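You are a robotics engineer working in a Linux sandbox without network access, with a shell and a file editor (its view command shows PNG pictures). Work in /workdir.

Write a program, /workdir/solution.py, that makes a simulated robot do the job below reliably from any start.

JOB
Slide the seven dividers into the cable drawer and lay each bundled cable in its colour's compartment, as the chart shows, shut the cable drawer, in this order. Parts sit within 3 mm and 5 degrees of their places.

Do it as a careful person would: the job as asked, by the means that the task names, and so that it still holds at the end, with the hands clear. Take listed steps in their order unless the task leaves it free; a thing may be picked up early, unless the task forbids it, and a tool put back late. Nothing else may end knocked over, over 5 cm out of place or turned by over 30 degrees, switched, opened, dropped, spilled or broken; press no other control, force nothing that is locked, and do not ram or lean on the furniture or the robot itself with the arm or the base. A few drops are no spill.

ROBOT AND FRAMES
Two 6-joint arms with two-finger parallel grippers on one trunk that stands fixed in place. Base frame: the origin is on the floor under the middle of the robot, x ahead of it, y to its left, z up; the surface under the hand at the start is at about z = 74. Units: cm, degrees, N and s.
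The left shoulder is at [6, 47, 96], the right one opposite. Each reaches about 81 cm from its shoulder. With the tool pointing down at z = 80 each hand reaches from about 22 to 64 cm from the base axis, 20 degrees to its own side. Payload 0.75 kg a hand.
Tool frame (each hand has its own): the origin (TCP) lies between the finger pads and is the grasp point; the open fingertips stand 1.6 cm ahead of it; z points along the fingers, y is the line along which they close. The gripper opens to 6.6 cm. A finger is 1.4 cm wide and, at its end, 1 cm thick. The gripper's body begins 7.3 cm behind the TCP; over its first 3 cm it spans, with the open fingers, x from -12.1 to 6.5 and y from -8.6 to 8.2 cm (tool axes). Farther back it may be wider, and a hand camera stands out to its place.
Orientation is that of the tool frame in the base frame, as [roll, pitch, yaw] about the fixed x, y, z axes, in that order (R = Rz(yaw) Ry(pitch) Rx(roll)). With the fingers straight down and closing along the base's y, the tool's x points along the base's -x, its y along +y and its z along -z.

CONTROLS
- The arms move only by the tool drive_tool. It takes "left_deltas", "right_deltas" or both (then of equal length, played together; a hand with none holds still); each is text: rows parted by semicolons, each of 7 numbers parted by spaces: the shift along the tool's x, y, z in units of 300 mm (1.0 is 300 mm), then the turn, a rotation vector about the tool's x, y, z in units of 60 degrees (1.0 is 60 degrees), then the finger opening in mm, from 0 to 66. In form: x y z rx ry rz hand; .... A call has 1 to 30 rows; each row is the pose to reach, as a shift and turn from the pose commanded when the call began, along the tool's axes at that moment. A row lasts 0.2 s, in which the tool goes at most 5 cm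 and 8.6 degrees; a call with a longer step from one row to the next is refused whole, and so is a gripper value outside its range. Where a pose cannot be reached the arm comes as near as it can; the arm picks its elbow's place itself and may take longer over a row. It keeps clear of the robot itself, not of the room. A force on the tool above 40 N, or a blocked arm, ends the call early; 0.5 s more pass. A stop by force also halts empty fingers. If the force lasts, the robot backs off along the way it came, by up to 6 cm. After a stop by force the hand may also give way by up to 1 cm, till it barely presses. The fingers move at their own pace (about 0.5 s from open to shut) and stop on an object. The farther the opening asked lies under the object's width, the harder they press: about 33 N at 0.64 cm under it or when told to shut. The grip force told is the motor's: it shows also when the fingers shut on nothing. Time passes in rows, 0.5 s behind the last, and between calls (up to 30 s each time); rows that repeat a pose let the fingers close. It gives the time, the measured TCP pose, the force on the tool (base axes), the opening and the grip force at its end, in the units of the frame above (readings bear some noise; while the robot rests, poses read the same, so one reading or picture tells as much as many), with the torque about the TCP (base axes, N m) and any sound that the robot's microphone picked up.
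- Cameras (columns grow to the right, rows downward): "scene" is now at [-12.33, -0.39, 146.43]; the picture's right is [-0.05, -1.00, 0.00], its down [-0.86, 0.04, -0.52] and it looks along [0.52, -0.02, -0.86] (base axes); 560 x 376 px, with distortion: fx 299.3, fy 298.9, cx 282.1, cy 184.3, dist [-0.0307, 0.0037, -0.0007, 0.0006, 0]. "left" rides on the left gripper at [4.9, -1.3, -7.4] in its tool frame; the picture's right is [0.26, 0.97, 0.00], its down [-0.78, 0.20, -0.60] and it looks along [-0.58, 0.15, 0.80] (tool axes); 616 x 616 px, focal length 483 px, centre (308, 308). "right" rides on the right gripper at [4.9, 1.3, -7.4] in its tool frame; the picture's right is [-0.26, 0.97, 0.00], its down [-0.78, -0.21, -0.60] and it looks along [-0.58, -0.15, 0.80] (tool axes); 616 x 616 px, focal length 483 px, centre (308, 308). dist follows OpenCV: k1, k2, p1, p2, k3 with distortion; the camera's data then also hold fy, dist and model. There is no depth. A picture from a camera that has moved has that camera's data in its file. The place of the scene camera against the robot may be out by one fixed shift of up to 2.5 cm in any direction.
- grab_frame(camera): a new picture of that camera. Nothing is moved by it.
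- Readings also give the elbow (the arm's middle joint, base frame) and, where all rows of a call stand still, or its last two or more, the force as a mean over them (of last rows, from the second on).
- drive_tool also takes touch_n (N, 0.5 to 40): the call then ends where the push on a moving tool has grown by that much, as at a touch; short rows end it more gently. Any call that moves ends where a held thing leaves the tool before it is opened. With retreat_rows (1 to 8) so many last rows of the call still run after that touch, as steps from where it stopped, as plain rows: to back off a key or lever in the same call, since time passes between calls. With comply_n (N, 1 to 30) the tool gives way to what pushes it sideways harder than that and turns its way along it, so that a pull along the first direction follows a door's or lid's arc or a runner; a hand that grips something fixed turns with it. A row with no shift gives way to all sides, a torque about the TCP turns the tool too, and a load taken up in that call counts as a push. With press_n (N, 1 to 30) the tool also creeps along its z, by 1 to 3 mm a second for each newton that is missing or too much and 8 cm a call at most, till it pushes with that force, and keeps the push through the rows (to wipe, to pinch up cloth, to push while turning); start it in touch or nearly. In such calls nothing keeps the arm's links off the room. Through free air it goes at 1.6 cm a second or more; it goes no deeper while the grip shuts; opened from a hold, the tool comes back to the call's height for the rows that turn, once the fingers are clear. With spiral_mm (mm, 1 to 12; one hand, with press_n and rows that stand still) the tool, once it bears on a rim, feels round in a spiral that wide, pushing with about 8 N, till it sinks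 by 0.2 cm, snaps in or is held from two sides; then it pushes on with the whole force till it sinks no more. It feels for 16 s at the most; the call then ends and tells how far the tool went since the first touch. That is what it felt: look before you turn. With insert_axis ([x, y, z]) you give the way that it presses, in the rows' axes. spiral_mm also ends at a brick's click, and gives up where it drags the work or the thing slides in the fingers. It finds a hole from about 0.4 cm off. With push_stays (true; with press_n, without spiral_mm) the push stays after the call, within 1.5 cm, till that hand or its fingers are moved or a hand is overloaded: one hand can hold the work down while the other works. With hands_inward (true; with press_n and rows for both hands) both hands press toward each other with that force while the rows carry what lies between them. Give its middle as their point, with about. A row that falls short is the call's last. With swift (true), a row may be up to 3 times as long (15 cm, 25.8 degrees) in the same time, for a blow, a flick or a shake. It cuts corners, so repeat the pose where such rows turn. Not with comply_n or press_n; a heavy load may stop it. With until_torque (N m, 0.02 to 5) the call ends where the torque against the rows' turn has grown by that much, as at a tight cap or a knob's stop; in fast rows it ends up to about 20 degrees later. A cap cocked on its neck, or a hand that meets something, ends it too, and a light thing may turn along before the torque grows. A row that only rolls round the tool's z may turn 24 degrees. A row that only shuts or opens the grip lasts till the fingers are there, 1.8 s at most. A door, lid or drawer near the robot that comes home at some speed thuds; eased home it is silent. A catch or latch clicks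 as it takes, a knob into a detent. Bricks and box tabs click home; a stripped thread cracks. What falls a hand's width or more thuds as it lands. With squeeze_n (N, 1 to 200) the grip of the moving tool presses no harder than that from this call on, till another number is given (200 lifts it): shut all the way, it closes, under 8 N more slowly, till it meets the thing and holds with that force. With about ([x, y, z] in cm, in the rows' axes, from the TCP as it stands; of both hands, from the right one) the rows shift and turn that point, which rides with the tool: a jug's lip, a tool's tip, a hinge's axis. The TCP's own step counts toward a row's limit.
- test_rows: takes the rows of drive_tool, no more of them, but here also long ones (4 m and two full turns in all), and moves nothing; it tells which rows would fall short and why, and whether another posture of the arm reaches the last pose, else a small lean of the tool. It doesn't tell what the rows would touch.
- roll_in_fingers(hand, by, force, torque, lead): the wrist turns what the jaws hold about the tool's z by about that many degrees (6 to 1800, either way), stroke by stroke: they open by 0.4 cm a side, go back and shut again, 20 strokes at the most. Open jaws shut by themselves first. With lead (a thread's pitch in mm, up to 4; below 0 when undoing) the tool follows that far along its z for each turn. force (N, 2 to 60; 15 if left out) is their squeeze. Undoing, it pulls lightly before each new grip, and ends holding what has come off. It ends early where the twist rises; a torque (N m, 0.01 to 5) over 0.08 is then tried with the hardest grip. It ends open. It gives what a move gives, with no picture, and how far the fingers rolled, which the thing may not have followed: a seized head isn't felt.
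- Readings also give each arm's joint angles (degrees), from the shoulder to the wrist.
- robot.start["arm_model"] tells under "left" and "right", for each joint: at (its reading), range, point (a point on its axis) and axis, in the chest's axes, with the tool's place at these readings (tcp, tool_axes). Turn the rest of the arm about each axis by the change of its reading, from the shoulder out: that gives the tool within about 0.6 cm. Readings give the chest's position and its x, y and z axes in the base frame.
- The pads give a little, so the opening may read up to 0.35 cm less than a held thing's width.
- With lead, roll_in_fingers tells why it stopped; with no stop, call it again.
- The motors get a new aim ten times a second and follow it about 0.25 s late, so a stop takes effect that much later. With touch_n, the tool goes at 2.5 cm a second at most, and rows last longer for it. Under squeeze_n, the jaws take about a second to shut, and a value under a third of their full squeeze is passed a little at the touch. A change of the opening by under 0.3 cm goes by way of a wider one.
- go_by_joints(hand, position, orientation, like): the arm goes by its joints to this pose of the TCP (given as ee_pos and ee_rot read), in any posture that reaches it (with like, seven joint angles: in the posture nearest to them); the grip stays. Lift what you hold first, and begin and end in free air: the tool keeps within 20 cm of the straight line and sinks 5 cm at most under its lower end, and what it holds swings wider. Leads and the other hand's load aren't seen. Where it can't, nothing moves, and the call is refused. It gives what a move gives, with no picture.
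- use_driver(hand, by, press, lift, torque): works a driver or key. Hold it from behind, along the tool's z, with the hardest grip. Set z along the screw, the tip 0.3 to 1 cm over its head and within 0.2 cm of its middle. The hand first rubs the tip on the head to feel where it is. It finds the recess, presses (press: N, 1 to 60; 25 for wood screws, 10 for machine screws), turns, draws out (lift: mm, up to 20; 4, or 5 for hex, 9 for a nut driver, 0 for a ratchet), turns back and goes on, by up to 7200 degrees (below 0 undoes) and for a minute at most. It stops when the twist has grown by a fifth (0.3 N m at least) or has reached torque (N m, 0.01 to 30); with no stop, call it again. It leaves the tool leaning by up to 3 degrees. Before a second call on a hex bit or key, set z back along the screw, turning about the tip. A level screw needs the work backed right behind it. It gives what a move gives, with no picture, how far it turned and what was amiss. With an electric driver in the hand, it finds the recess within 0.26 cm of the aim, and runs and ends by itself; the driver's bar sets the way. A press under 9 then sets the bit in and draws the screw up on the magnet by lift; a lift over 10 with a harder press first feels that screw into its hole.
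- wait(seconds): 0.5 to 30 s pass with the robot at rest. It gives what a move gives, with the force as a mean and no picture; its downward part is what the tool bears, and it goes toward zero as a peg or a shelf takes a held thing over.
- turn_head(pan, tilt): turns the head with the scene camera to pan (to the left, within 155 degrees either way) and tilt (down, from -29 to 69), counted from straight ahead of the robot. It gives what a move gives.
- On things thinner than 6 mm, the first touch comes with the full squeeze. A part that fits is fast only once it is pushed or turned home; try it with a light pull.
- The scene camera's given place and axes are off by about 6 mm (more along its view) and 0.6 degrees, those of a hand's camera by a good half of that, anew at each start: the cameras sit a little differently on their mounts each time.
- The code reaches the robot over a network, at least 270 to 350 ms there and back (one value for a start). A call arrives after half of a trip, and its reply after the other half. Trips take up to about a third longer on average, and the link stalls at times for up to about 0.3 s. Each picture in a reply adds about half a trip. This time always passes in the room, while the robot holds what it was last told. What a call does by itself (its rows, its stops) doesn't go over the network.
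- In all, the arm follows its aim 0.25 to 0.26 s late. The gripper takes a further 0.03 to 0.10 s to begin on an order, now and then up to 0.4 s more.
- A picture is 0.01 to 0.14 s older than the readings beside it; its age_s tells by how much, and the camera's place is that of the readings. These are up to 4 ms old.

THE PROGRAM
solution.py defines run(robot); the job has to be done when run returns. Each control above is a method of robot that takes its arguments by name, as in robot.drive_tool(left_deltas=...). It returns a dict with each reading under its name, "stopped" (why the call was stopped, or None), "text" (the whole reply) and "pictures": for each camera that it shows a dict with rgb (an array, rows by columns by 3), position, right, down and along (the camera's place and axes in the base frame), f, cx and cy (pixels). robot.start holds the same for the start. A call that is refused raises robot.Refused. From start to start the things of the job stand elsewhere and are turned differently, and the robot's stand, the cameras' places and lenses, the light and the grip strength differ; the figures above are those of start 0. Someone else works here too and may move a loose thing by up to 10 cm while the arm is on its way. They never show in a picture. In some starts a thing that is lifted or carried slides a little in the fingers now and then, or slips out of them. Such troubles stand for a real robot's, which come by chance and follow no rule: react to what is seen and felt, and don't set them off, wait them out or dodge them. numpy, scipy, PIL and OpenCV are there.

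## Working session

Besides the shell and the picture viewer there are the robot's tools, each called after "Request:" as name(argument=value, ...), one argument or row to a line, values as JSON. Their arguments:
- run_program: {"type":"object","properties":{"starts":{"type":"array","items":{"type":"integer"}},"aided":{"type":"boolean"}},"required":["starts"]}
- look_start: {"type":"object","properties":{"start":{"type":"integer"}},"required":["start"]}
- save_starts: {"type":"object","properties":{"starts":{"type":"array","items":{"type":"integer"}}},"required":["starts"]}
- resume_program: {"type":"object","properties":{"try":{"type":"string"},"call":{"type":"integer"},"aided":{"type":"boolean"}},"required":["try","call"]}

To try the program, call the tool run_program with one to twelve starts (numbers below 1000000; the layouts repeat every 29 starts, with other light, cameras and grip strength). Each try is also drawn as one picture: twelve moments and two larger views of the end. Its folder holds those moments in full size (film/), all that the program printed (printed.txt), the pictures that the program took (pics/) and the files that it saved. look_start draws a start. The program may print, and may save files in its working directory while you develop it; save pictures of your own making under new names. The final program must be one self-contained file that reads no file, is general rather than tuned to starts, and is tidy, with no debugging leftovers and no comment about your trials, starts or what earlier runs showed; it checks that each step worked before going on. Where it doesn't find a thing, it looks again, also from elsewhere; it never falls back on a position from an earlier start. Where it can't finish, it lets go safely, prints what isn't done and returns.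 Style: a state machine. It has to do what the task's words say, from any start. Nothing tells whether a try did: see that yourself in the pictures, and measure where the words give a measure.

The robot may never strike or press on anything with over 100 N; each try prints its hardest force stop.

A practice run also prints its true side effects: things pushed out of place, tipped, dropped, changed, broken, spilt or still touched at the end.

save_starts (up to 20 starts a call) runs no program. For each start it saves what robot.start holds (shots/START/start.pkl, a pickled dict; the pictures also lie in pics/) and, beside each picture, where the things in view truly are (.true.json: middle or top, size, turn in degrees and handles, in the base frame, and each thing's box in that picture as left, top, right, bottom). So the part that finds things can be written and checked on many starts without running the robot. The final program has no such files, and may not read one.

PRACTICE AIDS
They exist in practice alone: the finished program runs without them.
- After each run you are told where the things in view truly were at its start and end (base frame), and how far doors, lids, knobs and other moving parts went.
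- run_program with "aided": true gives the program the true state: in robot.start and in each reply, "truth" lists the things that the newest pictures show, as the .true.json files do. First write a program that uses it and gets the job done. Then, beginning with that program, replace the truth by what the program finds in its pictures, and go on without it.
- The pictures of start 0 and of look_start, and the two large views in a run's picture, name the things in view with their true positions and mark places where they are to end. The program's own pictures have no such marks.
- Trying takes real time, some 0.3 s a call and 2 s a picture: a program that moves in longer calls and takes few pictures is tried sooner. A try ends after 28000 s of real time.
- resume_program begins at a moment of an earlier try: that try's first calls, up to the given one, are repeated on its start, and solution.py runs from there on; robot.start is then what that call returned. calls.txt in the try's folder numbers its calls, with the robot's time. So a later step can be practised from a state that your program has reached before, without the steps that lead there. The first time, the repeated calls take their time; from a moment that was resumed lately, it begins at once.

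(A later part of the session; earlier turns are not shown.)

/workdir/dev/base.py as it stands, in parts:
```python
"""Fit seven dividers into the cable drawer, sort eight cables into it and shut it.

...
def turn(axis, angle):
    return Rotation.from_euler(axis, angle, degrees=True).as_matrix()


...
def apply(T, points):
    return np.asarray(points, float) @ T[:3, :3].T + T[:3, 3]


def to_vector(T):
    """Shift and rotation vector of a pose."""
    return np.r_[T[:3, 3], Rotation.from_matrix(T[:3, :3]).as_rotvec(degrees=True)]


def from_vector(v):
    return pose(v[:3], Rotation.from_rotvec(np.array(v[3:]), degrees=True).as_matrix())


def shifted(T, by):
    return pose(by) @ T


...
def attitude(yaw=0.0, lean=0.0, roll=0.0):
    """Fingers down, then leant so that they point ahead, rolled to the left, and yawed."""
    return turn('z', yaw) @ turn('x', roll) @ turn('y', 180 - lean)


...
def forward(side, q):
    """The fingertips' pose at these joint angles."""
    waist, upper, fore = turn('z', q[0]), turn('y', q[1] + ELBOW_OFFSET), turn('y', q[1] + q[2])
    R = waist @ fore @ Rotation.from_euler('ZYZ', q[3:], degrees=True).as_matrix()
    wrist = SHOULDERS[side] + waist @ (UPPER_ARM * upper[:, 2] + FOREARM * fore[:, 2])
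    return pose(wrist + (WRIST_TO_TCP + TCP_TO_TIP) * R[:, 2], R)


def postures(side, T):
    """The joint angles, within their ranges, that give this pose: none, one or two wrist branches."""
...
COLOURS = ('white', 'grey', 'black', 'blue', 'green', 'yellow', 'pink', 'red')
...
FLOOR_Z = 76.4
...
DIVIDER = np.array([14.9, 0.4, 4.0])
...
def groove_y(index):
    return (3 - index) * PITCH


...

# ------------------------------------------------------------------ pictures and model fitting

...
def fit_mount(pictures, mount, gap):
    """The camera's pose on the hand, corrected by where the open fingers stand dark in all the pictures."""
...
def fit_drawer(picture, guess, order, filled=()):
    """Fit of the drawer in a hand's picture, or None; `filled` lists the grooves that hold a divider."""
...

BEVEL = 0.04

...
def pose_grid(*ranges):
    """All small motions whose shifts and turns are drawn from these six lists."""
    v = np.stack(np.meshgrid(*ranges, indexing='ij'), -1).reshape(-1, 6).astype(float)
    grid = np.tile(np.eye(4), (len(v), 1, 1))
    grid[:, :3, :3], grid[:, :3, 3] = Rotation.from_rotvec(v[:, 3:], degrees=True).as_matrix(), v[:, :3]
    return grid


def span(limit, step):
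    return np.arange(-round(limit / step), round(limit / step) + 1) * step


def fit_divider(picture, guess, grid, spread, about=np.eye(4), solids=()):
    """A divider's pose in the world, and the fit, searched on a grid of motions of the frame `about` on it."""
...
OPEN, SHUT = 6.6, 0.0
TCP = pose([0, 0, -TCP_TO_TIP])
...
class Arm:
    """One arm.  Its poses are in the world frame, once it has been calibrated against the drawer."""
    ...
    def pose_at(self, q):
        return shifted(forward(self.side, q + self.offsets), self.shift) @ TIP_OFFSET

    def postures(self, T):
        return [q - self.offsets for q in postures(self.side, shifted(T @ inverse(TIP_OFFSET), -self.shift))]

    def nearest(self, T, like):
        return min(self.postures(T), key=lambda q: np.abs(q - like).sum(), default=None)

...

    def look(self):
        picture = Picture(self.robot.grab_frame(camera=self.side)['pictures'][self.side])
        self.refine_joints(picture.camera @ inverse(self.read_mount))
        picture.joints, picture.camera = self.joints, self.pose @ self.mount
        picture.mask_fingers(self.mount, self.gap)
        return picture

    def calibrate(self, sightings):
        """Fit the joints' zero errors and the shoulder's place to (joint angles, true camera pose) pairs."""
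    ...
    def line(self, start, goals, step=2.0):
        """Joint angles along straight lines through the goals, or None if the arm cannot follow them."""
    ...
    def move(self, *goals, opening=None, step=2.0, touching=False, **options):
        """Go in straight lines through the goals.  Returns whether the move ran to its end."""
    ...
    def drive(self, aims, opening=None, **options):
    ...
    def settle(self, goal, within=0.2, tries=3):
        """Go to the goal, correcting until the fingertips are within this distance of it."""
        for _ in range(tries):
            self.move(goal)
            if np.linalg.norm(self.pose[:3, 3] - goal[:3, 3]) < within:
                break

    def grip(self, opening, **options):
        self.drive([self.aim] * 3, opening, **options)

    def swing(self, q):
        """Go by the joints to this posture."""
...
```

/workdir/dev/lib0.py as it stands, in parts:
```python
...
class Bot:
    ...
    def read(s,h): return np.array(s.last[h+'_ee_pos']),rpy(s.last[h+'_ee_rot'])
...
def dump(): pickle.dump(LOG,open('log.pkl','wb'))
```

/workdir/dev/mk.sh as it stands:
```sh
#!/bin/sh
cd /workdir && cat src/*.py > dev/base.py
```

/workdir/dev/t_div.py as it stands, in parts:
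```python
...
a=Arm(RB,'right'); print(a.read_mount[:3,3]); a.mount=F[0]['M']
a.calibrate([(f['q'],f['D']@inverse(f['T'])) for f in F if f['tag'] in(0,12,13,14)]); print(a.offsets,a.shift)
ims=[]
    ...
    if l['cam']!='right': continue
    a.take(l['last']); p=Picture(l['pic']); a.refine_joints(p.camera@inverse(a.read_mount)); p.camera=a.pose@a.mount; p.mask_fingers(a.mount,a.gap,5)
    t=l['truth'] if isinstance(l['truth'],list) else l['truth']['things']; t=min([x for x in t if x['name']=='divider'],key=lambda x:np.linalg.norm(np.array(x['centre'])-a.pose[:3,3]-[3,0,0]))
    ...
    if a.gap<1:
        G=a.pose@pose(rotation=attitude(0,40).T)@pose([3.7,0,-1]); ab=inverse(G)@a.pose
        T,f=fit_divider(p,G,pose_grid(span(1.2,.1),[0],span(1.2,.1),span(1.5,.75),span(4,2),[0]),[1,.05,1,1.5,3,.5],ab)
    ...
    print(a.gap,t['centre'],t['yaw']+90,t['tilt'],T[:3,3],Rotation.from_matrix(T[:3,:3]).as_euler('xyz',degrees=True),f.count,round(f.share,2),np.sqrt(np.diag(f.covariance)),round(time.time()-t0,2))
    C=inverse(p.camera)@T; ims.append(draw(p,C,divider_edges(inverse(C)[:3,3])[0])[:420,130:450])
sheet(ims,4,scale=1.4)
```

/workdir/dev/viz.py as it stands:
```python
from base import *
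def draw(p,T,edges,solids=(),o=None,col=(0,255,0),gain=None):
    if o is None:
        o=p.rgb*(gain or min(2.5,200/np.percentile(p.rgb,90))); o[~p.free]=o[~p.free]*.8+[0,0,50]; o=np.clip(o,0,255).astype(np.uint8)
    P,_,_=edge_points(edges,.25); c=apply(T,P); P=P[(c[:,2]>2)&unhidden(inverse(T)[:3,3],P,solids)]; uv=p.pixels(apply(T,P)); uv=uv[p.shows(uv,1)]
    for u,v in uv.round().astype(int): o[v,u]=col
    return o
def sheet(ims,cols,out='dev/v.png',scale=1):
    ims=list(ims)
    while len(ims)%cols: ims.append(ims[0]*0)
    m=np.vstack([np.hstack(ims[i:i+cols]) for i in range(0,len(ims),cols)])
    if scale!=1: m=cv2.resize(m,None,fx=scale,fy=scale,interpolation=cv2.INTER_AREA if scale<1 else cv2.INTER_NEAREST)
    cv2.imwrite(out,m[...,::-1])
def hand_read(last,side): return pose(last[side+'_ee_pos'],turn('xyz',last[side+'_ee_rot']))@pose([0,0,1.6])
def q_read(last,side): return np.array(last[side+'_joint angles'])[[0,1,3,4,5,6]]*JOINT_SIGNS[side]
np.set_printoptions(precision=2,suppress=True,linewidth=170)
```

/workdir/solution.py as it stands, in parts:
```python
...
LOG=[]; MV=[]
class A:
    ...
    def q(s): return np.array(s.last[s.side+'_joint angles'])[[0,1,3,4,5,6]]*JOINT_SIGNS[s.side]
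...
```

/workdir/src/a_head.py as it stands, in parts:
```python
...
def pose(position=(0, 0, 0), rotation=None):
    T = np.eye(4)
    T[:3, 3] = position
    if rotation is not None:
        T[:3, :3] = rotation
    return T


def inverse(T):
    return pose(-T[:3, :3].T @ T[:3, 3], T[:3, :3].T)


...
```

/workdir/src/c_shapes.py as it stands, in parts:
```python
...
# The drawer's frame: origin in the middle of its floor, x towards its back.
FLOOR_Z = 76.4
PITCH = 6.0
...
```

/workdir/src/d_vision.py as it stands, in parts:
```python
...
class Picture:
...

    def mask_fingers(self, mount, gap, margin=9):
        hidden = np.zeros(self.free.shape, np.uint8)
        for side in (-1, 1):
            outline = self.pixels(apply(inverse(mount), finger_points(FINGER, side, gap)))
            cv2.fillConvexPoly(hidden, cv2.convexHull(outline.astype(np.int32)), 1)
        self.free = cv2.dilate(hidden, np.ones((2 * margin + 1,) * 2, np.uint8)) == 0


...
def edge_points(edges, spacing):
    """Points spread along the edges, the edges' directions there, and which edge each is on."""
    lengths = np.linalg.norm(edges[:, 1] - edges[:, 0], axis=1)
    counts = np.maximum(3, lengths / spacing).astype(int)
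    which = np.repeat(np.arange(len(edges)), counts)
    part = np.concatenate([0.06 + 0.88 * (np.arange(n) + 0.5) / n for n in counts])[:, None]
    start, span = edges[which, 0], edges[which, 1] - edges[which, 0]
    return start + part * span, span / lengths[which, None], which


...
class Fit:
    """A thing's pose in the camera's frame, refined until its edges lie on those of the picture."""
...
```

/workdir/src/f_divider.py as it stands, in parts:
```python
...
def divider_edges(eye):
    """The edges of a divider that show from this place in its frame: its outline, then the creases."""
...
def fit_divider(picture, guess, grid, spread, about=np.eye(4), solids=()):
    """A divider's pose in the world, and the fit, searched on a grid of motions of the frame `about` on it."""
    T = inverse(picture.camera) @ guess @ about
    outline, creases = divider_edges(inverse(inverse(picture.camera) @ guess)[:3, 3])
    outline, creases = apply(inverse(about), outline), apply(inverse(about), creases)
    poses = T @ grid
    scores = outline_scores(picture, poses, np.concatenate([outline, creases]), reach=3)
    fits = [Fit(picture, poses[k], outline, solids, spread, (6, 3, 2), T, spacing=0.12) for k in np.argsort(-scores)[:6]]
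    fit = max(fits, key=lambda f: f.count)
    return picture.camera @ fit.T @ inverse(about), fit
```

View /workdir/dev/v.png

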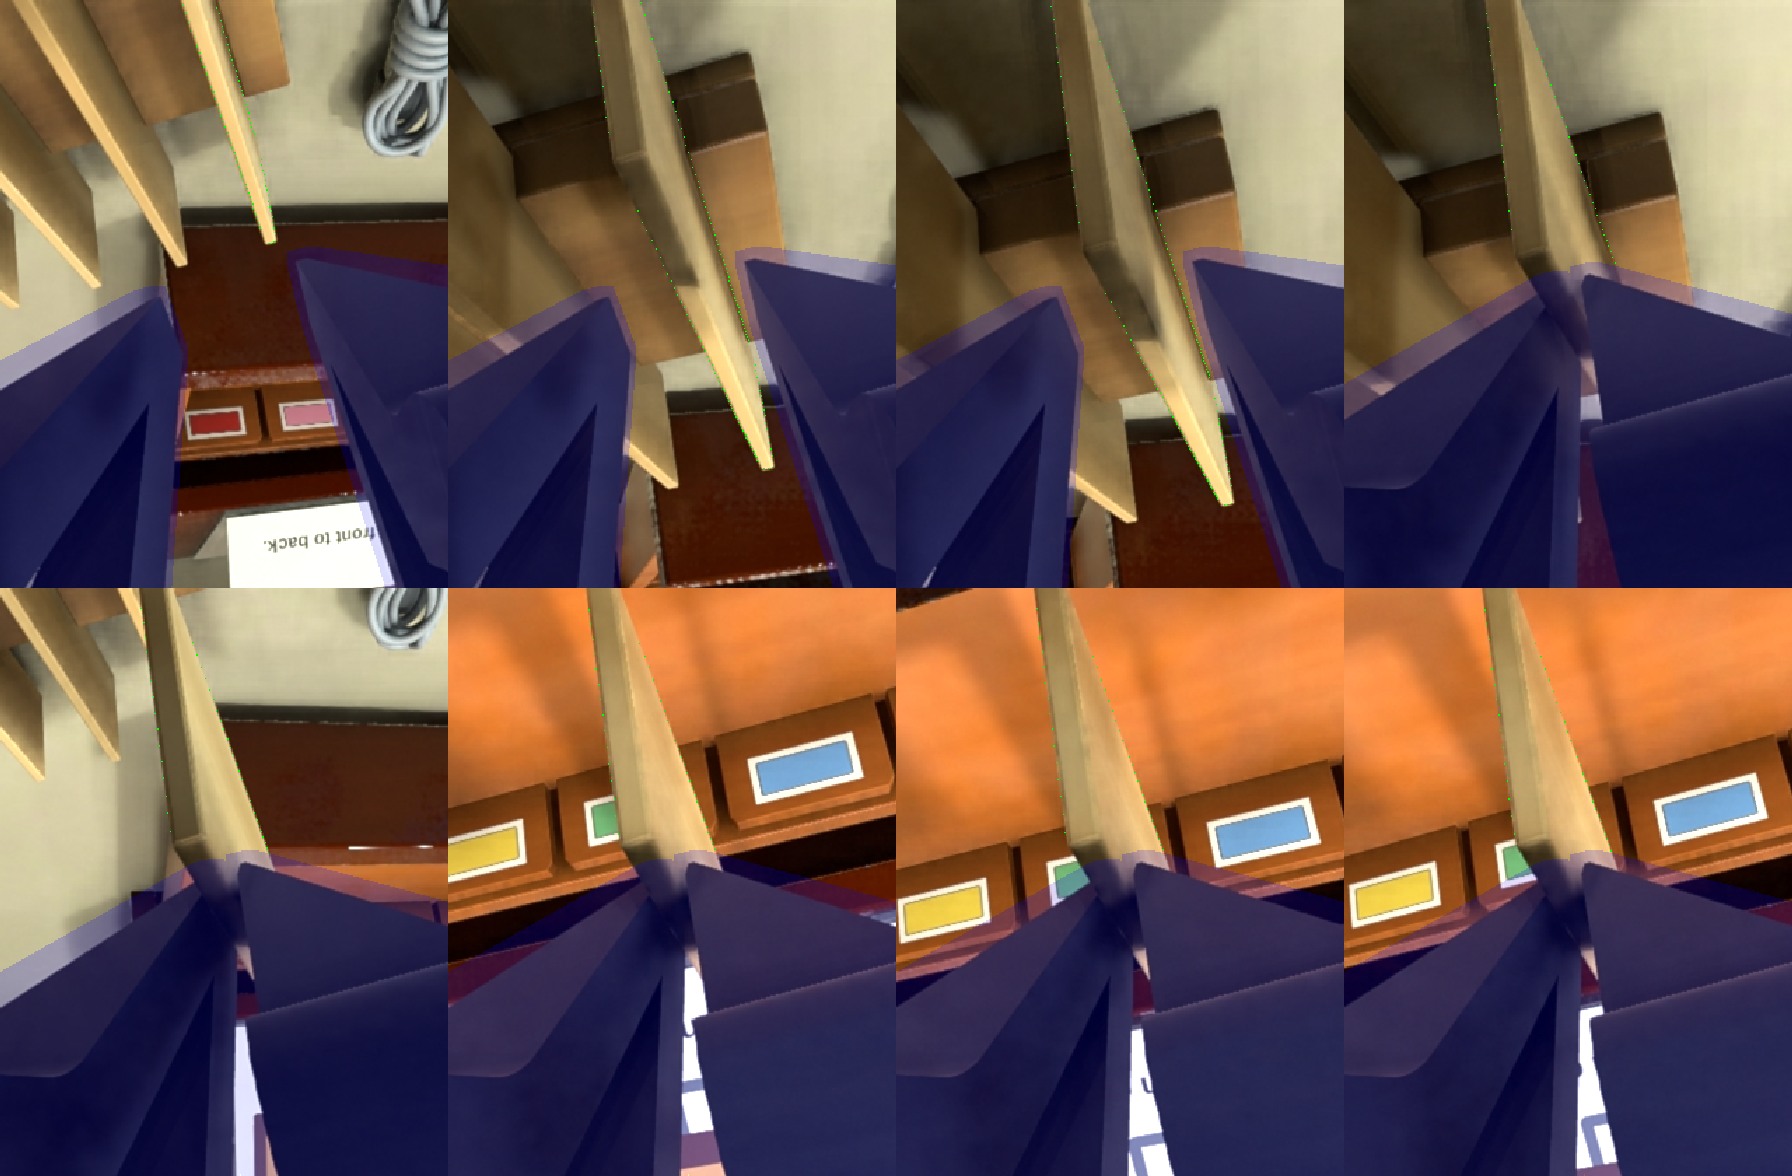

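```bash
cd /workdir && python - <<'E'
s=open('src/d_vision.py').read()
s=s.replace("def mask_fingers(self, mount, gap, margin=9):","def mask_fingers(self, mount, gap, sides=(-1, 1), margin=5):").replace("""        for side in (-1, 1):
            outline = self.pixels""","""        for side in sides:
            outline = self.pixels""")
open('src/d_vision.py','w').write(s)
s=open('src/f_divider.py').read()
s=s.replace("""    fits = [Fit(picture, poses[k], outline, solids, spread, (6, 3, 2), T, spacing=0.12) for k in np.argsort(-scores)[:6]]
""","""    edges = np.concatenate([outline, creases[np.linalg.norm(creases[:, 1] - creases[:, 0], axis=1) < 1]])
    fits = [Fit(picture, poses[k], edges, solids, spread, (6, 3, 2), T, spacing=0.08) for k in np.argsort(-scores)[:6]]
""")
open('src/f_divider.py','w').write(s)
s=open('src/c_shapes.py').read().replace("FLOOR_Z = 76.4","FLOOR_Z = 75.6"); open('src/c_shapes.py','w').write(s)
s=open('dev/t_div.py').read().replace("p.mask_fingers(a.mount,a.gap,5)","p.mask_fingers(a.mount,a.gap,(1,) if a.gap<1 else (-1,1))").replace("f['D']@inverse","pose([.7,0,-.8])@f['D']@inverse").replace("pose([3.7,0,-1])","pose([4.7,0,-1])")
s=s.replace("ims.append(draw(p,C,divider_edges(inverse(C)[:3,3])[0])[:420,130:450])","o=draw(p,C,divider_edges(inverse(C)[:3,3])[0],col=(255,0,0))\n    for u,v in f.detail[1].round().astype(int): o[v,u]=(0,255,0)\n    ims.append(o[:330,220:360])").replace("sheet(ims,4,scale=1.4)","sheet(ims[3:],5,scale=2.6)")
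open('dev/t_div.py','w').write(s)
E
dev/mk.sh; python dev/t_div.py | tail -12
```

```text
2.03 [35.3, -31.3, 76.6] 22.0 0 [ 35.36 -30.88  76.48] [ 0.09 -0.86 22.41] 399 0.89 [0.04 0.   0.02 0.06 0.09 0.03] 2.42
2.03 [35.3, -31.3, 76.6] 22.0 0 [ 35.33 -30.85  76.52] [-0.08 -0.9  22.62] 447 0.94 [0.02 0.   0.01 0.04 0.05 0.02] 2.28
  in hand [ 0.42 -0.06 -0.35  1.5  -2.27 -0.33] [ 0.05 -0.06  0.66 -0.93 -2.27  1.22]
0.26 [35.3, -31.3, 76.6] 23.0 0 [ 35.57 -30.86  76.1 ] [ 0.39  1.5  22.71] 161 0.94 [0.01 0.02 0.07 0.08 0.42 0.16] 1.18
  in hand [ 0.24 -0.01  0.13  0.14 -4.77 -0.21] [ 0.04  0.01  0.31  0.03 -4.77  0.26]
0.26 [36.0, -31.3, 90.0] 22.0 3 [ 35.8  -31.22  89.72] [-2.2  -1.79 22.08] 162 1.0 [0.01 0.02 0.07 0.08 0.46 0.16] 1.23
  in hand [ 0.38 -0.09 -0.27  0.6  -2.22 -0.58] [ 0.02 -0.05  0.57 -0.09 -2.22  0.83]
0.26 [55.6, -6.5, 86.3] 0.0 3 [55.7  -6.46 85.84] [ 0.05 -0.35 -0.45] 161 0.96 [0.01 0.02 0.07 0.08 0.49 0.17] 1.25
  in hand [ 0.36 -0.08 -0.19  0.52 -3.07 -0.49] [ 0.04 -0.05  0.54 -0.08 -3.07  0.71]
0.26 [54.4, -6.5, 84.4] 1.0 3 [54.54 -6.47 84.05] [ 0.2  -1.45  0.04] 155 0.96 [0.01 0.02 0.08 0.09 0.54 0.18] 1.16
  in hand [ 0.38 -0.09 -0.21  0.54 -2.97 -0.49] [ 0.03 -0.05  0.56 -0.1  -2.97  0.72]
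0.26 [54.6, -6.5, 85.1] -1.0 3 [54.68 -6.43 84.74] [ 0.74 -1.56 -1.42] 163 0.99 [0.01 0.02 0.07 0.08 0.47 0.17] 1.13
```

View /workdir/dev/v.png

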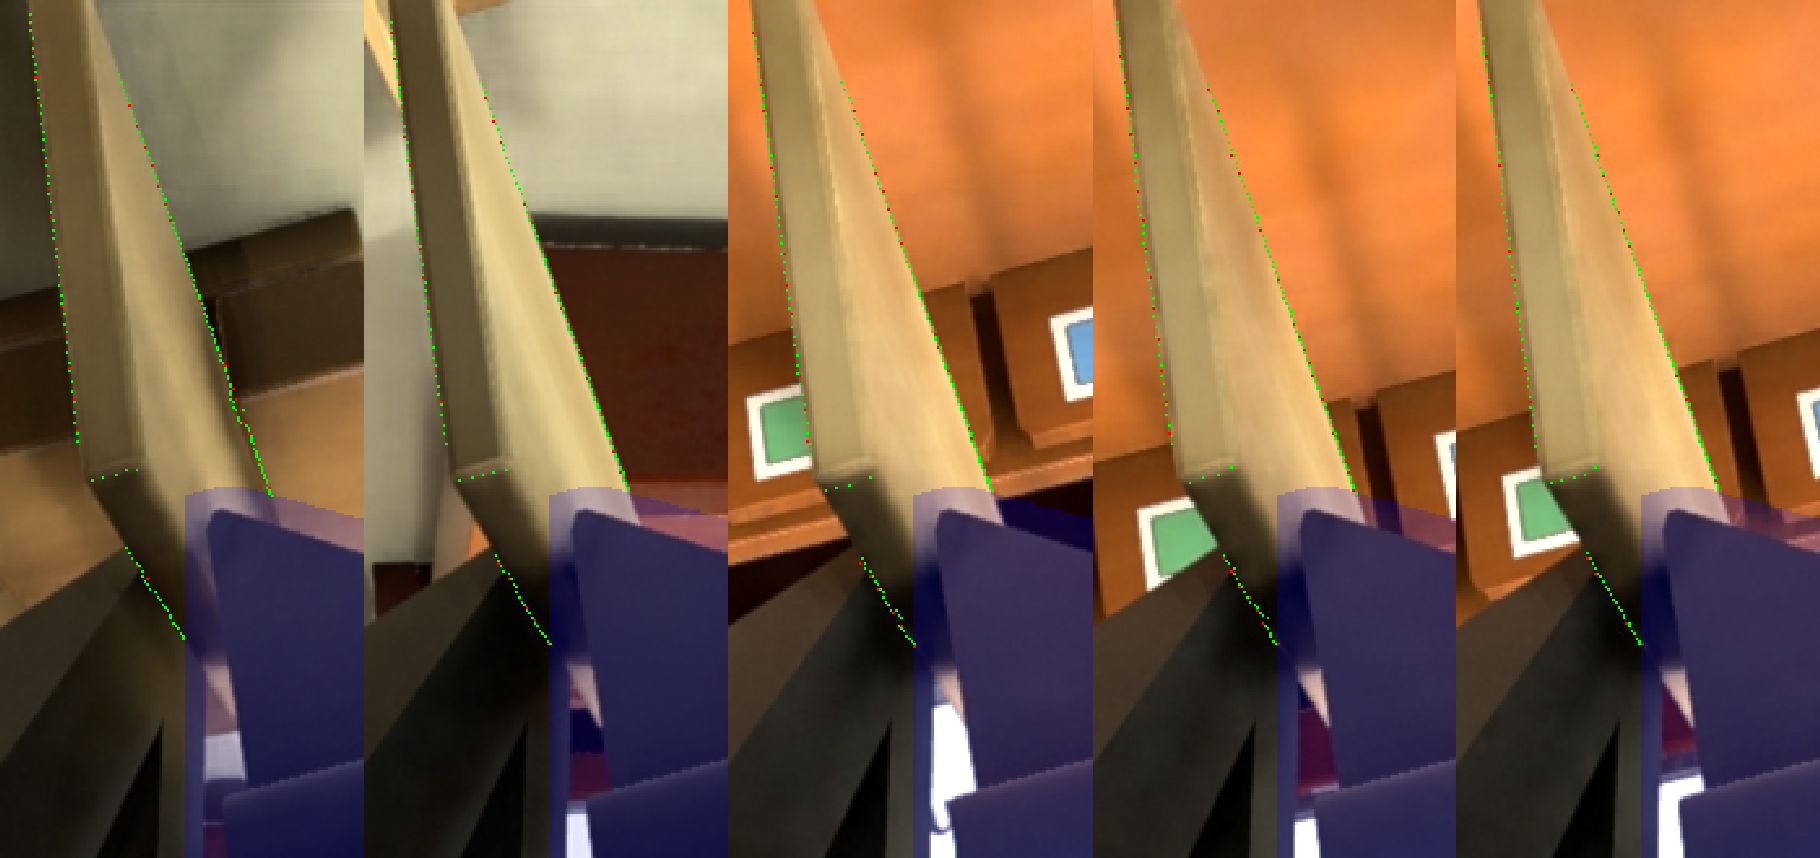

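```bash
cd /workdir && python - <<'E'
s=open('src/d_vision.py').read()
s=s.replace("[0.06 + 0.88 * (np.arange(n) + 0.5) / n for n in counts]","[np.arange(1, n + 1) / (n + 1) for n in counts]")
open('src/d_vision.py','w').write(s)
s=open('src/f_divider.py').read()
s=s.replace("""    edges = np.concatenate([outline, creases[np.linalg.norm(creases[:, 1] - creases[:, 0], axis=1) < 1]])
""","").replace("poses[k], edges,","poses[k], outline,")
open('src/f_divider.py','w').write(s)
E
dev/mk.sh; python dev/t_div.py | tail -12
```

```text
2.03 [35.3, -31.3, 76.6] 22.0 0 [ 35.38 -30.88  76.46] [ 0.14 -0.94 22.42] 389 0.9 [0.04 0.01 0.03 0.07 0.13 0.03] 2.41
2.03 [35.3, -31.3, 76.6] 22.0 0 [ 35.34 -30.85  76.51] [-0.05 -0.92 22.62] 433 0.93 [0.02 0.   0.01 0.05 0.07 0.02] 2.36
  in hand [ 0.32 -0.01 -0.09  1.11 -3.96 -0.1 ] [ 0.07 -0.02  0.49 -0.78 -3.96  0.79]
0.26 [35.3, -31.3, 76.6] 23.0 0 [ 35.48 -30.84  76.37] [ 0.02 -0.18 22.97] 155 0.96 [0.01 0.02 0.07 0.08 0.54 0.17] 1.32
  in hand [ 0.14  0.04  0.35 -0.21 -6.12 -0.04] [ 0.05  0.04  0.16  0.19 -6.12 -0.1 ]
0.26 [36.0, -31.3, 90.0] 22.0 3 [ 35.71 -31.2   89.94] [-2.55 -3.14 22.32] 157 1.0 [0.01 0.02 0.08 0.08 0.6  0.18] 1.26
  in hand [ 0.16  0.02  0.31 -0.26 -6.01 -0.09] [ 0.06  0.03  0.2   0.26 -6.01 -0.1 ]
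0.26 [55.6, -6.5, 86.3] 0.0 3 [55.5  -6.34 86.42] [-0.81 -4.13  0.1 ] 154 0.99 [0.01 0.02 0.09 0.08 0.63 0.18] 1.19
  in hand [ 0.22 -0.01  0.18 -0.04 -5.51 -0.17] [ 0.06  0.    0.31  0.14 -5.51  0.1 ]
0.26 [54.4, -6.5, 84.4] 1.0 3 [54.41 -6.4  84.42] [-0.36 -3.9   0.39] 154 0.98 [0.01 0.02 0.09 0.08 0.64 0.19] 1.24
  in hand [ 0.2   0.    0.25 -0.15 -5.86 -0.12] [ 0.06  0.01  0.26  0.19 -5.86 -0.01]
0.26 [54.6, -6.5, 85.1] -1.0 3 [54.51 -6.34 85.2 ] [ 0.05 -4.45 -1.04] 157 1.0 [0.01 0.02 0.08 0.08 0.58 0.17] 1.28
```

```bash
cd /workdir && sed -i 's/^BEVEL = 0.04/BEVEL = 0.06/' src/f_divider.py && python - <<'E'
s=open('src/g_arm.py').read()
s=s.replace("""    def look(self):
""","""    def look(self, fingers=(-1, 1)):
""").replace("picture.mask_fingers(self.mount, self.gap)","picture.mask_fingers(self.mount, self.gap, fingers)")
open('src/g_arm.py','w').write(s)
E
cat > dev/x_ins.py <<'E'
import pickle
np.set_printoptions(precision=2,suppress=True,linewidth=170)
OUT=open('log.txt','w'); LOG=[]
def log(*a): print(*a,file=OUT,flush=True)
class Spy:
    def __init__(s,r): s.r=r; s.start=r.start; s.Refused=r.Refused; s.truth=r.start.get('truth'); s.n=0
    def __getattr__(s,k):
        def f(**kw):
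            o=getattr(s.r,k)(**kw); s.n+=1
            if k=='grab_frame': s.truth=o.get('truth'); s.pic=o['pictures'][kw['camera']]
            elif o.get('stopped') or 'reach' in o['text']: log('   !!',k,o['text'][o['text'].find('head pan'):][25:400])
            return o
        return f
def things(t,name): return [x for x in (t if isinstance(t,list) else t['things']) if x['name']==name]
def eul(T): return Rotation.from_matrix(T[:3,:3]).as_euler('xyz',degrees=True)
LEAN=40
GRIP=pose([-DIVIDER[0]/2+4.2,0,DIVIDER[2]/2-1.1],attitude(0,LEAN))
def best(a,T,path=()):
    qs=[q for q in a.postures(T) if a.line(q,path) is not None]
    return min(qs,key=lambda q:abs(q[3])+.3*abs(q[5]))
def run(robot):
    robot=Spy(robot); Dc=things(robot.truth,'cable drawer')[0]['centre']; D=pose([Dc[0]+1.8,Dc[1],FLOOR_Z])
    rack=sorted(things(robot.truth,'divider'),key=lambda t:-t['centre'][1])
    L,R=Arm(robot,'left'),Arm(robot,'right'); L.swing(best(L,pose([22,45,104],attitude()))); a=R
    P=[]
    for T in (pose([D[0,3]-16,D[1,3]-18,92],attitude(0,10)),pose([D[0,3]-14,D[1,3]-26,90],attitude(45,15)),pose([D[0,3]-10,min(-6,D[1,3]),88],attitude(0,30))):
        a.swing(best(a,T)); a.move(T); P.append(a.look())
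    a.mount=fit_mount(P,a.mount,a.gap); S=[]
    for p in P:
        p.mask_fingers(a.mount,a.gap); f=fit_drawer(p,inverse(a.pose_at(p.joints)@a.mount)@D,COLOURS)
        if f: S.append((p.joints,D@inverse(f.T)))
    a.calibrate(S); log('cal',len(S),a.offsets,a.shift,a.mount[:3,3],[to_vector(inverse(a.pose_at(q)@a.mount)@c) for q,c in S])
    filled=[]
    def tr(T):
        t=min(things(robot.truth,'divider') or [dict(centre=[0,0,0],yaw=0,tilt=0,foot_top_z=[0,0])],key=lambda x:np.linalg.norm(np.array(x['centre'])-T[:3,3]))
        return t
    for k,t in zip([k for k in range(6,-1,-1) if D[1,3]+groove_y(k)<0],rack):
        G=pose(t['centre'],turn('z',t['yaw']+90)); look=G@GRIP@pose([0,0,-3.5]); lift=shifted(G@GRIP,[0,0,7])
        up=shifted(look,[0,0,6]); a.swing(best(a,up,[look,G@GRIP,lift])); a.move(look,opening=3.0)
        p=a.look(); G,f=fit_divider(p,G,pose_grid(span(1.5,.3),span(1.2,.1),span(.3,.3),[0],[0],span(3,1)),[3,2,.3,1.5,.7,4]); log(k,'rack',robot.n,G[:3,3],eul(G),f.count,round(f.share,2),t['centre'],a.joints.round())
        a.move(G@GRIP@pose([0,0,-1]),G@GRIP,opening=2.2,step=1); e=to_vector(inverse(G@GRIP)@a.pose); a.settle(G@GRIP,.15,2); log('  at',e,to_vector(inverse(G@GRIP)@a.pose))
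        p=a.look(); G,f=fit_divider(p,G,pose_grid(span(.6,.2),span(.3,.05),span(.4,.2),[0],[0],span(1,1)),[3,2,.5,1.5,.7,4]); held0=inverse(a.pose)@G; log('  open',G[:3,3],eul(G),f.count,round(f.share,2),'held',to_vector(GRIP@held0))
        a.grip(SHUT); held0=inverse(a.pose)@G; log('  shut',a.gap,to_vector(GRIP@held0))
        a.move(shifted(a.pose,[0,0,2.5]),shifted(a.pose,[0,0,7]),step=1.2)
        n=held0[:3,1]; v=to_vector(GRIP@held0); held=inverse(GRIP)@from_vector(v*[1,0,1,0,1,0])
        at=lambda Dl,x,z,y=0: Dl@pose([x,groove_y(k)+y,z+2],turn('y',.7))@inverse(held)
        a.swing(best(a,at(D,-.8,11))); Dl=D; ref=held
        def measure(tag):
            nonlocal Dl,held
            p=a.look((1,)); G,f=fit_divider(p,a.pose@held,pose_grid(span(.5,.1),[0],span(.5,.1),span(1.5,.75),span(6,1.5),[0]),[1,.05,1,1.5,3,.4],inverse(held))
            LOG.append(dict(tag=tag,pic=robot.pic,joints=p.joints,mount=a.mount,camera=p.camera,held=held,ref=ref,truth=tr(G),gap=a.gap,D=Dl,k=k))
            held=inverse(a.pose)@G; p.mask_fingers(a.mount,a.gap); fd=fit_drawer(p,inverse(p.camera)@Dl,COLOURS,filled)
            if fd: Dl=p.camera@fd.T
            X=inverse(Dl)@G; ends=apply(X,[[-7.45,0,-2],[7.45,0,-2]])-[0,groove_y(k),0]; t=tr(G)
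            log('  ',tag,robot.n,'near',ends[0],'far',ends[1],'rpy',eul(X),'hd',to_vector(inverse(ref)@held)[[0,2,4]],f.count,fd and fd.count,'D',to_vector(inverse(D)@Dl),'|',np.array(t['centre'])-D[:3,3]-[0,groove_y(k),2],t['foot_top_z'][1]-t['foot_top_z'][0]-4>0 and round(t['foot_top_z'][1]-t['foot_top_z'][0]-4,1),'F',a.force)
            return ends
        a.move(at(D,-.6,7.2)); measure('hover')
        for i in range(4):
            a.move(at(Dl,.15,6.1),step=.6); e=measure('A')
            if abs(e[0,0]+7.3)<.13 and abs(e[:,1]).max()<.2: break
        for i in range(4):
            a.move(at(Dl,.1,4.7),step=.4); e=measure('B')
            if abs(e[:,1]).max()<.12: break
        a.move(at(Dl,-.25,4.5),at(Dl,-.25,2.3),step=.25,touching=True); e=measure('C')
        if e[:,2].max()<3.2:
            a.move(at(Dl,-.1,0),step=.4,touching=True); e=measure('D')
            if e[:,2].max()>.5: a.move(at(Dl,-.1,-.3),step=.4,touching=True); e=measure('E')
        else:
            a.move(at(Dl,.1,4.7),step=.5); measure('B2'); a.move(at(Dl,.1,4.7),step=.5); measure('B2')
            a.move(at(Dl,-.25,4.5),at(Dl,-.25,2.3),step=.25,touching=True); e=measure('C2')
            a.move(at(Dl,-.1,0),step=.4,touching=True); e=measure('D2')
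        a.grip(2.0); a.move(a.pose@pose([0,0,-1.5]),shifted(a.pose,[-2,0,9])); filled.append(k); a.look(); log('  end',tr(D@pose([0,groove_y(k),2])))
    pickle.dump(LOG,open('log.pkl','wb'))
    for x in (8,12,16,20):
        T=pose([x,-15,95],attitude()); a.swing(best(a,T))
        log(x,robot.r.test_rows(right_deltas=';'.join('0 0 %f 0 0 0 20'%(z/30) for z in range(1,28)))['text'][:330])
E
dev/mk.sh; cat dev/base.py dev/x_ins.py > solution.py
```

```text
(no output)
```

Request:
run_program(
  starts=[0],
  aided=true,
)

```text
start 0: the program crashed; ended at 14 s after 10 calls; force stops 0; side effects: none; picture: runs/009_start0/film.png
truly, at the start (base frame, cm): divider middle [35.3, -31.3, 76.6], turned -68.0 degrees; divider middle [36.5, -34.1, 76.6], turned -68.0 degrees; divider middle [37.7, -37.0, 76.6], turned -68.0 degrees; divider middle [38.9, -39.9, 76.6], turned -68.0 degrees; divider middle [40.1, -42.7, 76.6], turned -68.0 degrees; divider middle [41.2, -45.6, 76.6], turned -68.0 degrees; divider middle [42.4, -48.4, 76.6], turned -68.0 degrees; bundled cable middle [43.8, -2.3, 75.1], turned 103.0 degrees; bundled cable middle [37.0, -24.3, 75.1], turned 7.0 degrees; bundled cable middle [33.8, 38.1, 75.1], turned -102.0 degrees; bundled cable middle [36.1, -15.2, 75.1], turned 168.0 degrees; bundled cable middle [36.0, 8.8, 75.1], turned -168.0 degrees; bundled cable middle [42.5, 22.7, 75.1], turned -152.0 degrees; bundled cable middle [29.9, -2.6, 75.1], turned -70.0 degrees; bundled cable middle [45.7, 41.1, 75.1], turned 167.0 degrees; cable drawer middle [53.4, -6.5, 77.1], slid to 17.0 (shut 0.0, open 17.0)
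truly, at the end (base frame, cm): divider middle [35.3, -31.3, 76.6], turned -68.0 degrees; divider middle [36.5, -34.1, 76.6], turned -68.0 degrees; divider middle [37.7, -37.0, 76.6], turned -68.0 degrees; divider middle [38.9, -39.9, 76.6], turned -68.0 degrees; divider middle [40.1, -42.7, 76.6], turned -68.0 degrees; divider middle [41.2, -45.6, 76.6], turned -68.0 degrees; divider middle [42.4, -48.4, 76.6], turned -68.0 degrees; bundled cable middle [43.8, -2.3, 75.1], turned 103.0 degrees; bundled cable middle [37.0, -24.3, 75.1], turned 7.0 degrees; bundled cable middle [33.8, 38.1, 75.1], turned -102.0 degrees; bundled cable middle [36.1, -15.2, 75.1], turned 168.0 degrees; bundled cable middle [36.0, 8.8, 75.1], turned -168.0 degrees; bundled cable middle [42.5, 22.7, 75.1], turned -152.0 degrees; bundled cable middle [29.9, -2.6, 75.1], turned -70.0 degrees; bundled cable middle [45.7, 41.1, 75.1], turned 167.0 degrees; cable drawer middle [53.4, -6.5, 77.1], slid to 17.0 (shut 0.0, open 17.0)
truly, parts that move: cable drawer slides from 0 (shut) to 170 (open) mm: 170 at the start, 170 to 170 on the way, 170 at the end
Traceback (most recent call last):
  File "solution.py", line 623, in run
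    up=shifted(look,[0,0,6]); a.swing(best(a,up,[look,G@GRIP,lift])); a.move(look,opening=3.0)
                                      ~~~~^^^^^^^^^^^^^^^^^^^^^^^^^
  File "solution.py", line 604, in best
    return min(qs,key=lambda q:abs(q[3])+.3*abs(q[5]))
ValueError: min() iterable argument is empty
```

```bash
cd /workdir && cat > dev/x_sing.py <<'E'
np.set_printoptions(precision=1,suppress=True,linewidth=170)
def run(robot):
    L,a=Arm(robot,'left'),Arm(robot,'right'); L.swing(L.postures(pose([22,45,104],attitude()))[0])
    home=a.nearest(pose([45,-15,92],attitude(0,40)),[0,0,90,0,60,0]); a.swing(home)
    def jl(q,step):
        q0=a.target; n=int(np.ceil(np.abs(q-q0).max()/step)); t0=a.reply['time']
        while True:
            Ts=[forward('right',q0+(q-q0)*k/n) for k in range(n+1)]; V=np.array([to_vector(inverse(A@TCP)@B@TCP) for A,B in zip(Ts,Ts[1:])])
            if np.linalg.norm(V[:,:3],axis=1).max()<4.8 and np.linalg.norm(V[:,3:],axis=1).max()<8.3: break
            n+=1
        a.drive(Ts[1:]+Ts[-1:]); a.target=q; tx=a.reply['text']; print('step',step,n,'to',q,'err',a.joints-q,round(a.reply['time']-t0,1),tx[tx.find('head pan')+27:][:200])
        if np.abs(a.joints-q).max()>5: a.swing(q); print('  swung',a.joints-q,a.reply['stopped'])
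    for (x,y,yaw),step in (((32,-32,22),8),((32,-32,22),4),((30,-50,-24),8),((30,-45,10),8),((33,-40,-24),4),((36,-47,22),6)):
        T=pose([x,y,84],attitude(yaw,40)); q=min(a.postures(T),key=lambda q:abs(q[3])); jl(q,step); jl(home,step)
    for x in (10,14,18,22):
        T=pose([x,-15,100],attitude()); a.swing(a.nearest(T,home))
        print(x,robot.test_rows(right_deltas=';'.join('0 0 %f 0 0 0 20'%(z/30) for z in range(1,28)))['text'][:230])
E
cat dev/base.py dev/x_sing.py > solution.py
```

```text
(no output)
```

Request:
run_program(
  starts=[3],
  aided=true,
)

```text
start 3: the program ran to its end; ended at 64 s after 22 calls; force stops 0; side effects: none; picture: runs/010_start3/film.png
truly, at the start (base frame, cm): divider middle [38.2, -16.9, 76.6], turned -81.0 degrees; divider middle [38.6, -19.9, 76.6], turned -81.0 degrees; divider middle [39.1, -23.0, 76.6], turned -81.0 degrees; divider middle [39.6, -26.1, 76.6], turned -81.0 degrees; divider middle [40.0, -29.1, 76.6], turned -81.0 degrees; divider middle [40.5, -32.2, 76.6], turned -81.0 degrees; divider middle [41.0, -35.3, 76.6], turned -81.0 degrees; bundled cable middle [40.1, 3.8, 75.1], turned -90.0 degrees; bundled cable middle [43.0, -10.2, 75.1], turned -2.0 degrees; bundled cable middle [40.2, 54.4, 75.1], turned -166.0 degrees; bundled cable middle [30.7, -5.8, 75.1], turned -84.0 degrees; bundled cable middle [46.2, 17.8, 75.1], turned 0.0 degrees; bundled cable middle [38.9, 40.3, 75.1], turned -14.0 degrees; bundled cable middle [33.8, 16.6, 75.1], turned 176.0 degrees; bundled cable middle [43.3, 30.2, 75.1], turned -36.0 degrees; cable drawer middle [58.4, 8.5, 77.1], slid to 17.0 (shut 0.0, open 17.0)
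truly, at the end (base frame, cm): divider middle [38.2, -16.9, 76.6], turned -81.0 degrees; divider middle [38.6, -19.9, 76.6], turned -81.0 degrees; divider middle [39.1, -23.0, 76.6], turned -81.0 degrees; divider middle [39.6, -26.1, 76.6], turned -81.0 degrees; divider middle [40.0, -29.1, 76.6], turned -81.0 degrees; divider middle [40.5, -32.2, 76.6], turned -81.0 degrees; divider middle [41.0, -35.3, 76.6], turned -81.0 degrees; bundled cable middle [40.1, 3.8, 75.1], turned -90.0 degrees; bundled cable middle [43.0, -10.2, 75.1], turned -2.0 degrees; bundled cable middle [40.2, 54.4, 75.1], turned -166.0 degrees; bundled cable middle [30.7, -5.8, 75.1], turned -84.0 degrees; bundled cable middle [46.2, 17.8, 75.1], turned 0.0 degrees; bundled cable middle [38.9, 40.3, 75.1], turned -14.0 degrees; bundled cable middle [33.8, 16.6, 75.1], turned 176.0 degrees; bundled cable middle [43.3, 30.2, 75.1], turned -36.0 degrees; cable drawer middle [58.4, 8.5, 77.1], slid to 17.0 (shut 0.0, open 17.0)
truly, parts that move: cable drawer slides from 0 (shut) to 170 (open) mm: 170 at the start, 170 to 170 on the way, 170 at the end
step 8 15 to [ 36.4  -8.4 157.9  47.3 -12.6 -35.5] err [ 0.1  1.1 -0.2  0.1  0.2 -0.1] 4.1 ]
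step 8 15 to [ 51.4  17.1 101.2 -46.1  44.3  80.5] err [-0.1  0.1  1.2  0.3 -0.2  0.2] 4.2 ]
step 4 29 to [ 36.4  -8.4 157.9  47.3 -12.6 -35.5] err [ 0.4  0.8 -0.1  1.1  0.2 -0.8] 6.9 ]
step 4 29 to [ 51.4  17.1 101.2 -46.1  44.3  80.5] err [-0.2  0.1  1.   0.2 -0.2 -0.3] 6.9 ]
step 8 17 to [ 12.  -18.  166.8  82.7 -22.4 -52.9] err [-0.5  0.5  0.1 -1.2  0.6  0.8] 4.5 ]
step 8 17 to [ 51.4  17.1 101.2 -46.1  44.3  80.5] err [-0.   0.2  1.1  0.1 -0.3 -0. ] 4.5 ]
step 8 10 to [ -1.8 -21.  169.  -45.9 -10.6  36.3] err [-0.3  0.7 -0.3 -2.2  0.2  1.7] 3.1 ]
step 8 10 to [ 51.4  17.1 101.2 -46.1  44.3  80.5] err [-0.  -0.   1.   0.5 -0.1 -0.9] 3.1 ]
step 4 13 to [ 40.4  -4.2 153.  -74.6  37.  129. ] err [ 0.3  1.1 -0.  -0.1  0.   0.1] 3.8 ]
step 4 13 to [ 51.4  17.1 101.2 -46.1  44.3  80.5] err [-0.1  0.1  1.2 -0.1 -0.3  0.5] 3.6 ]
step 6 12 to [-16.1  -5.9 155.1 -84.1 -23.5  52.5] err [ 0.7  0.7 -0.1  0.3  0.6  0.1] 3.6 ]
step 6 12 to [ 51.4  17.1 101.2 -46.1  44.3  80.5] err [ 0.1  0.4  0.6  0.3  0.  -0.3] 3.6 ]
10 right hand would fall short: row 18, 19, 20, 21, 22, 23, 24, 25, 26, 27 (row 18: the arm would meet the robot's body; short by 1.2 cm and 0.0 degrees; no clear posture reaches the last pose from here)
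14 right hand would fall short: row 17, 18, 19, 20, 21, 22, 23, 24, 25, 26, 27 (row 17: the arm would meet the robot's body; short by 0.5 cm and 0.0 degrees; no clear posture reaches the last pose from here)
18 right hand would fall short: row 21, 22, 23, 24, 25, 26, 27 (row 21: the arm would meet the robot's body; short by 1.1 cm and 0.0 degrees; no clear posture reaches the last pose from here; it does with the tool turned by [0.0, 30.
22 right hand would fall short: row 26, 27 (row 26: the arm would meet the robot's body; short by 0.7 cm and 0.0 degrees; no clear posture reaches the last pose from here; it does with the tool turned by [-11.0, 11.0, 0.0] degrees ab
```

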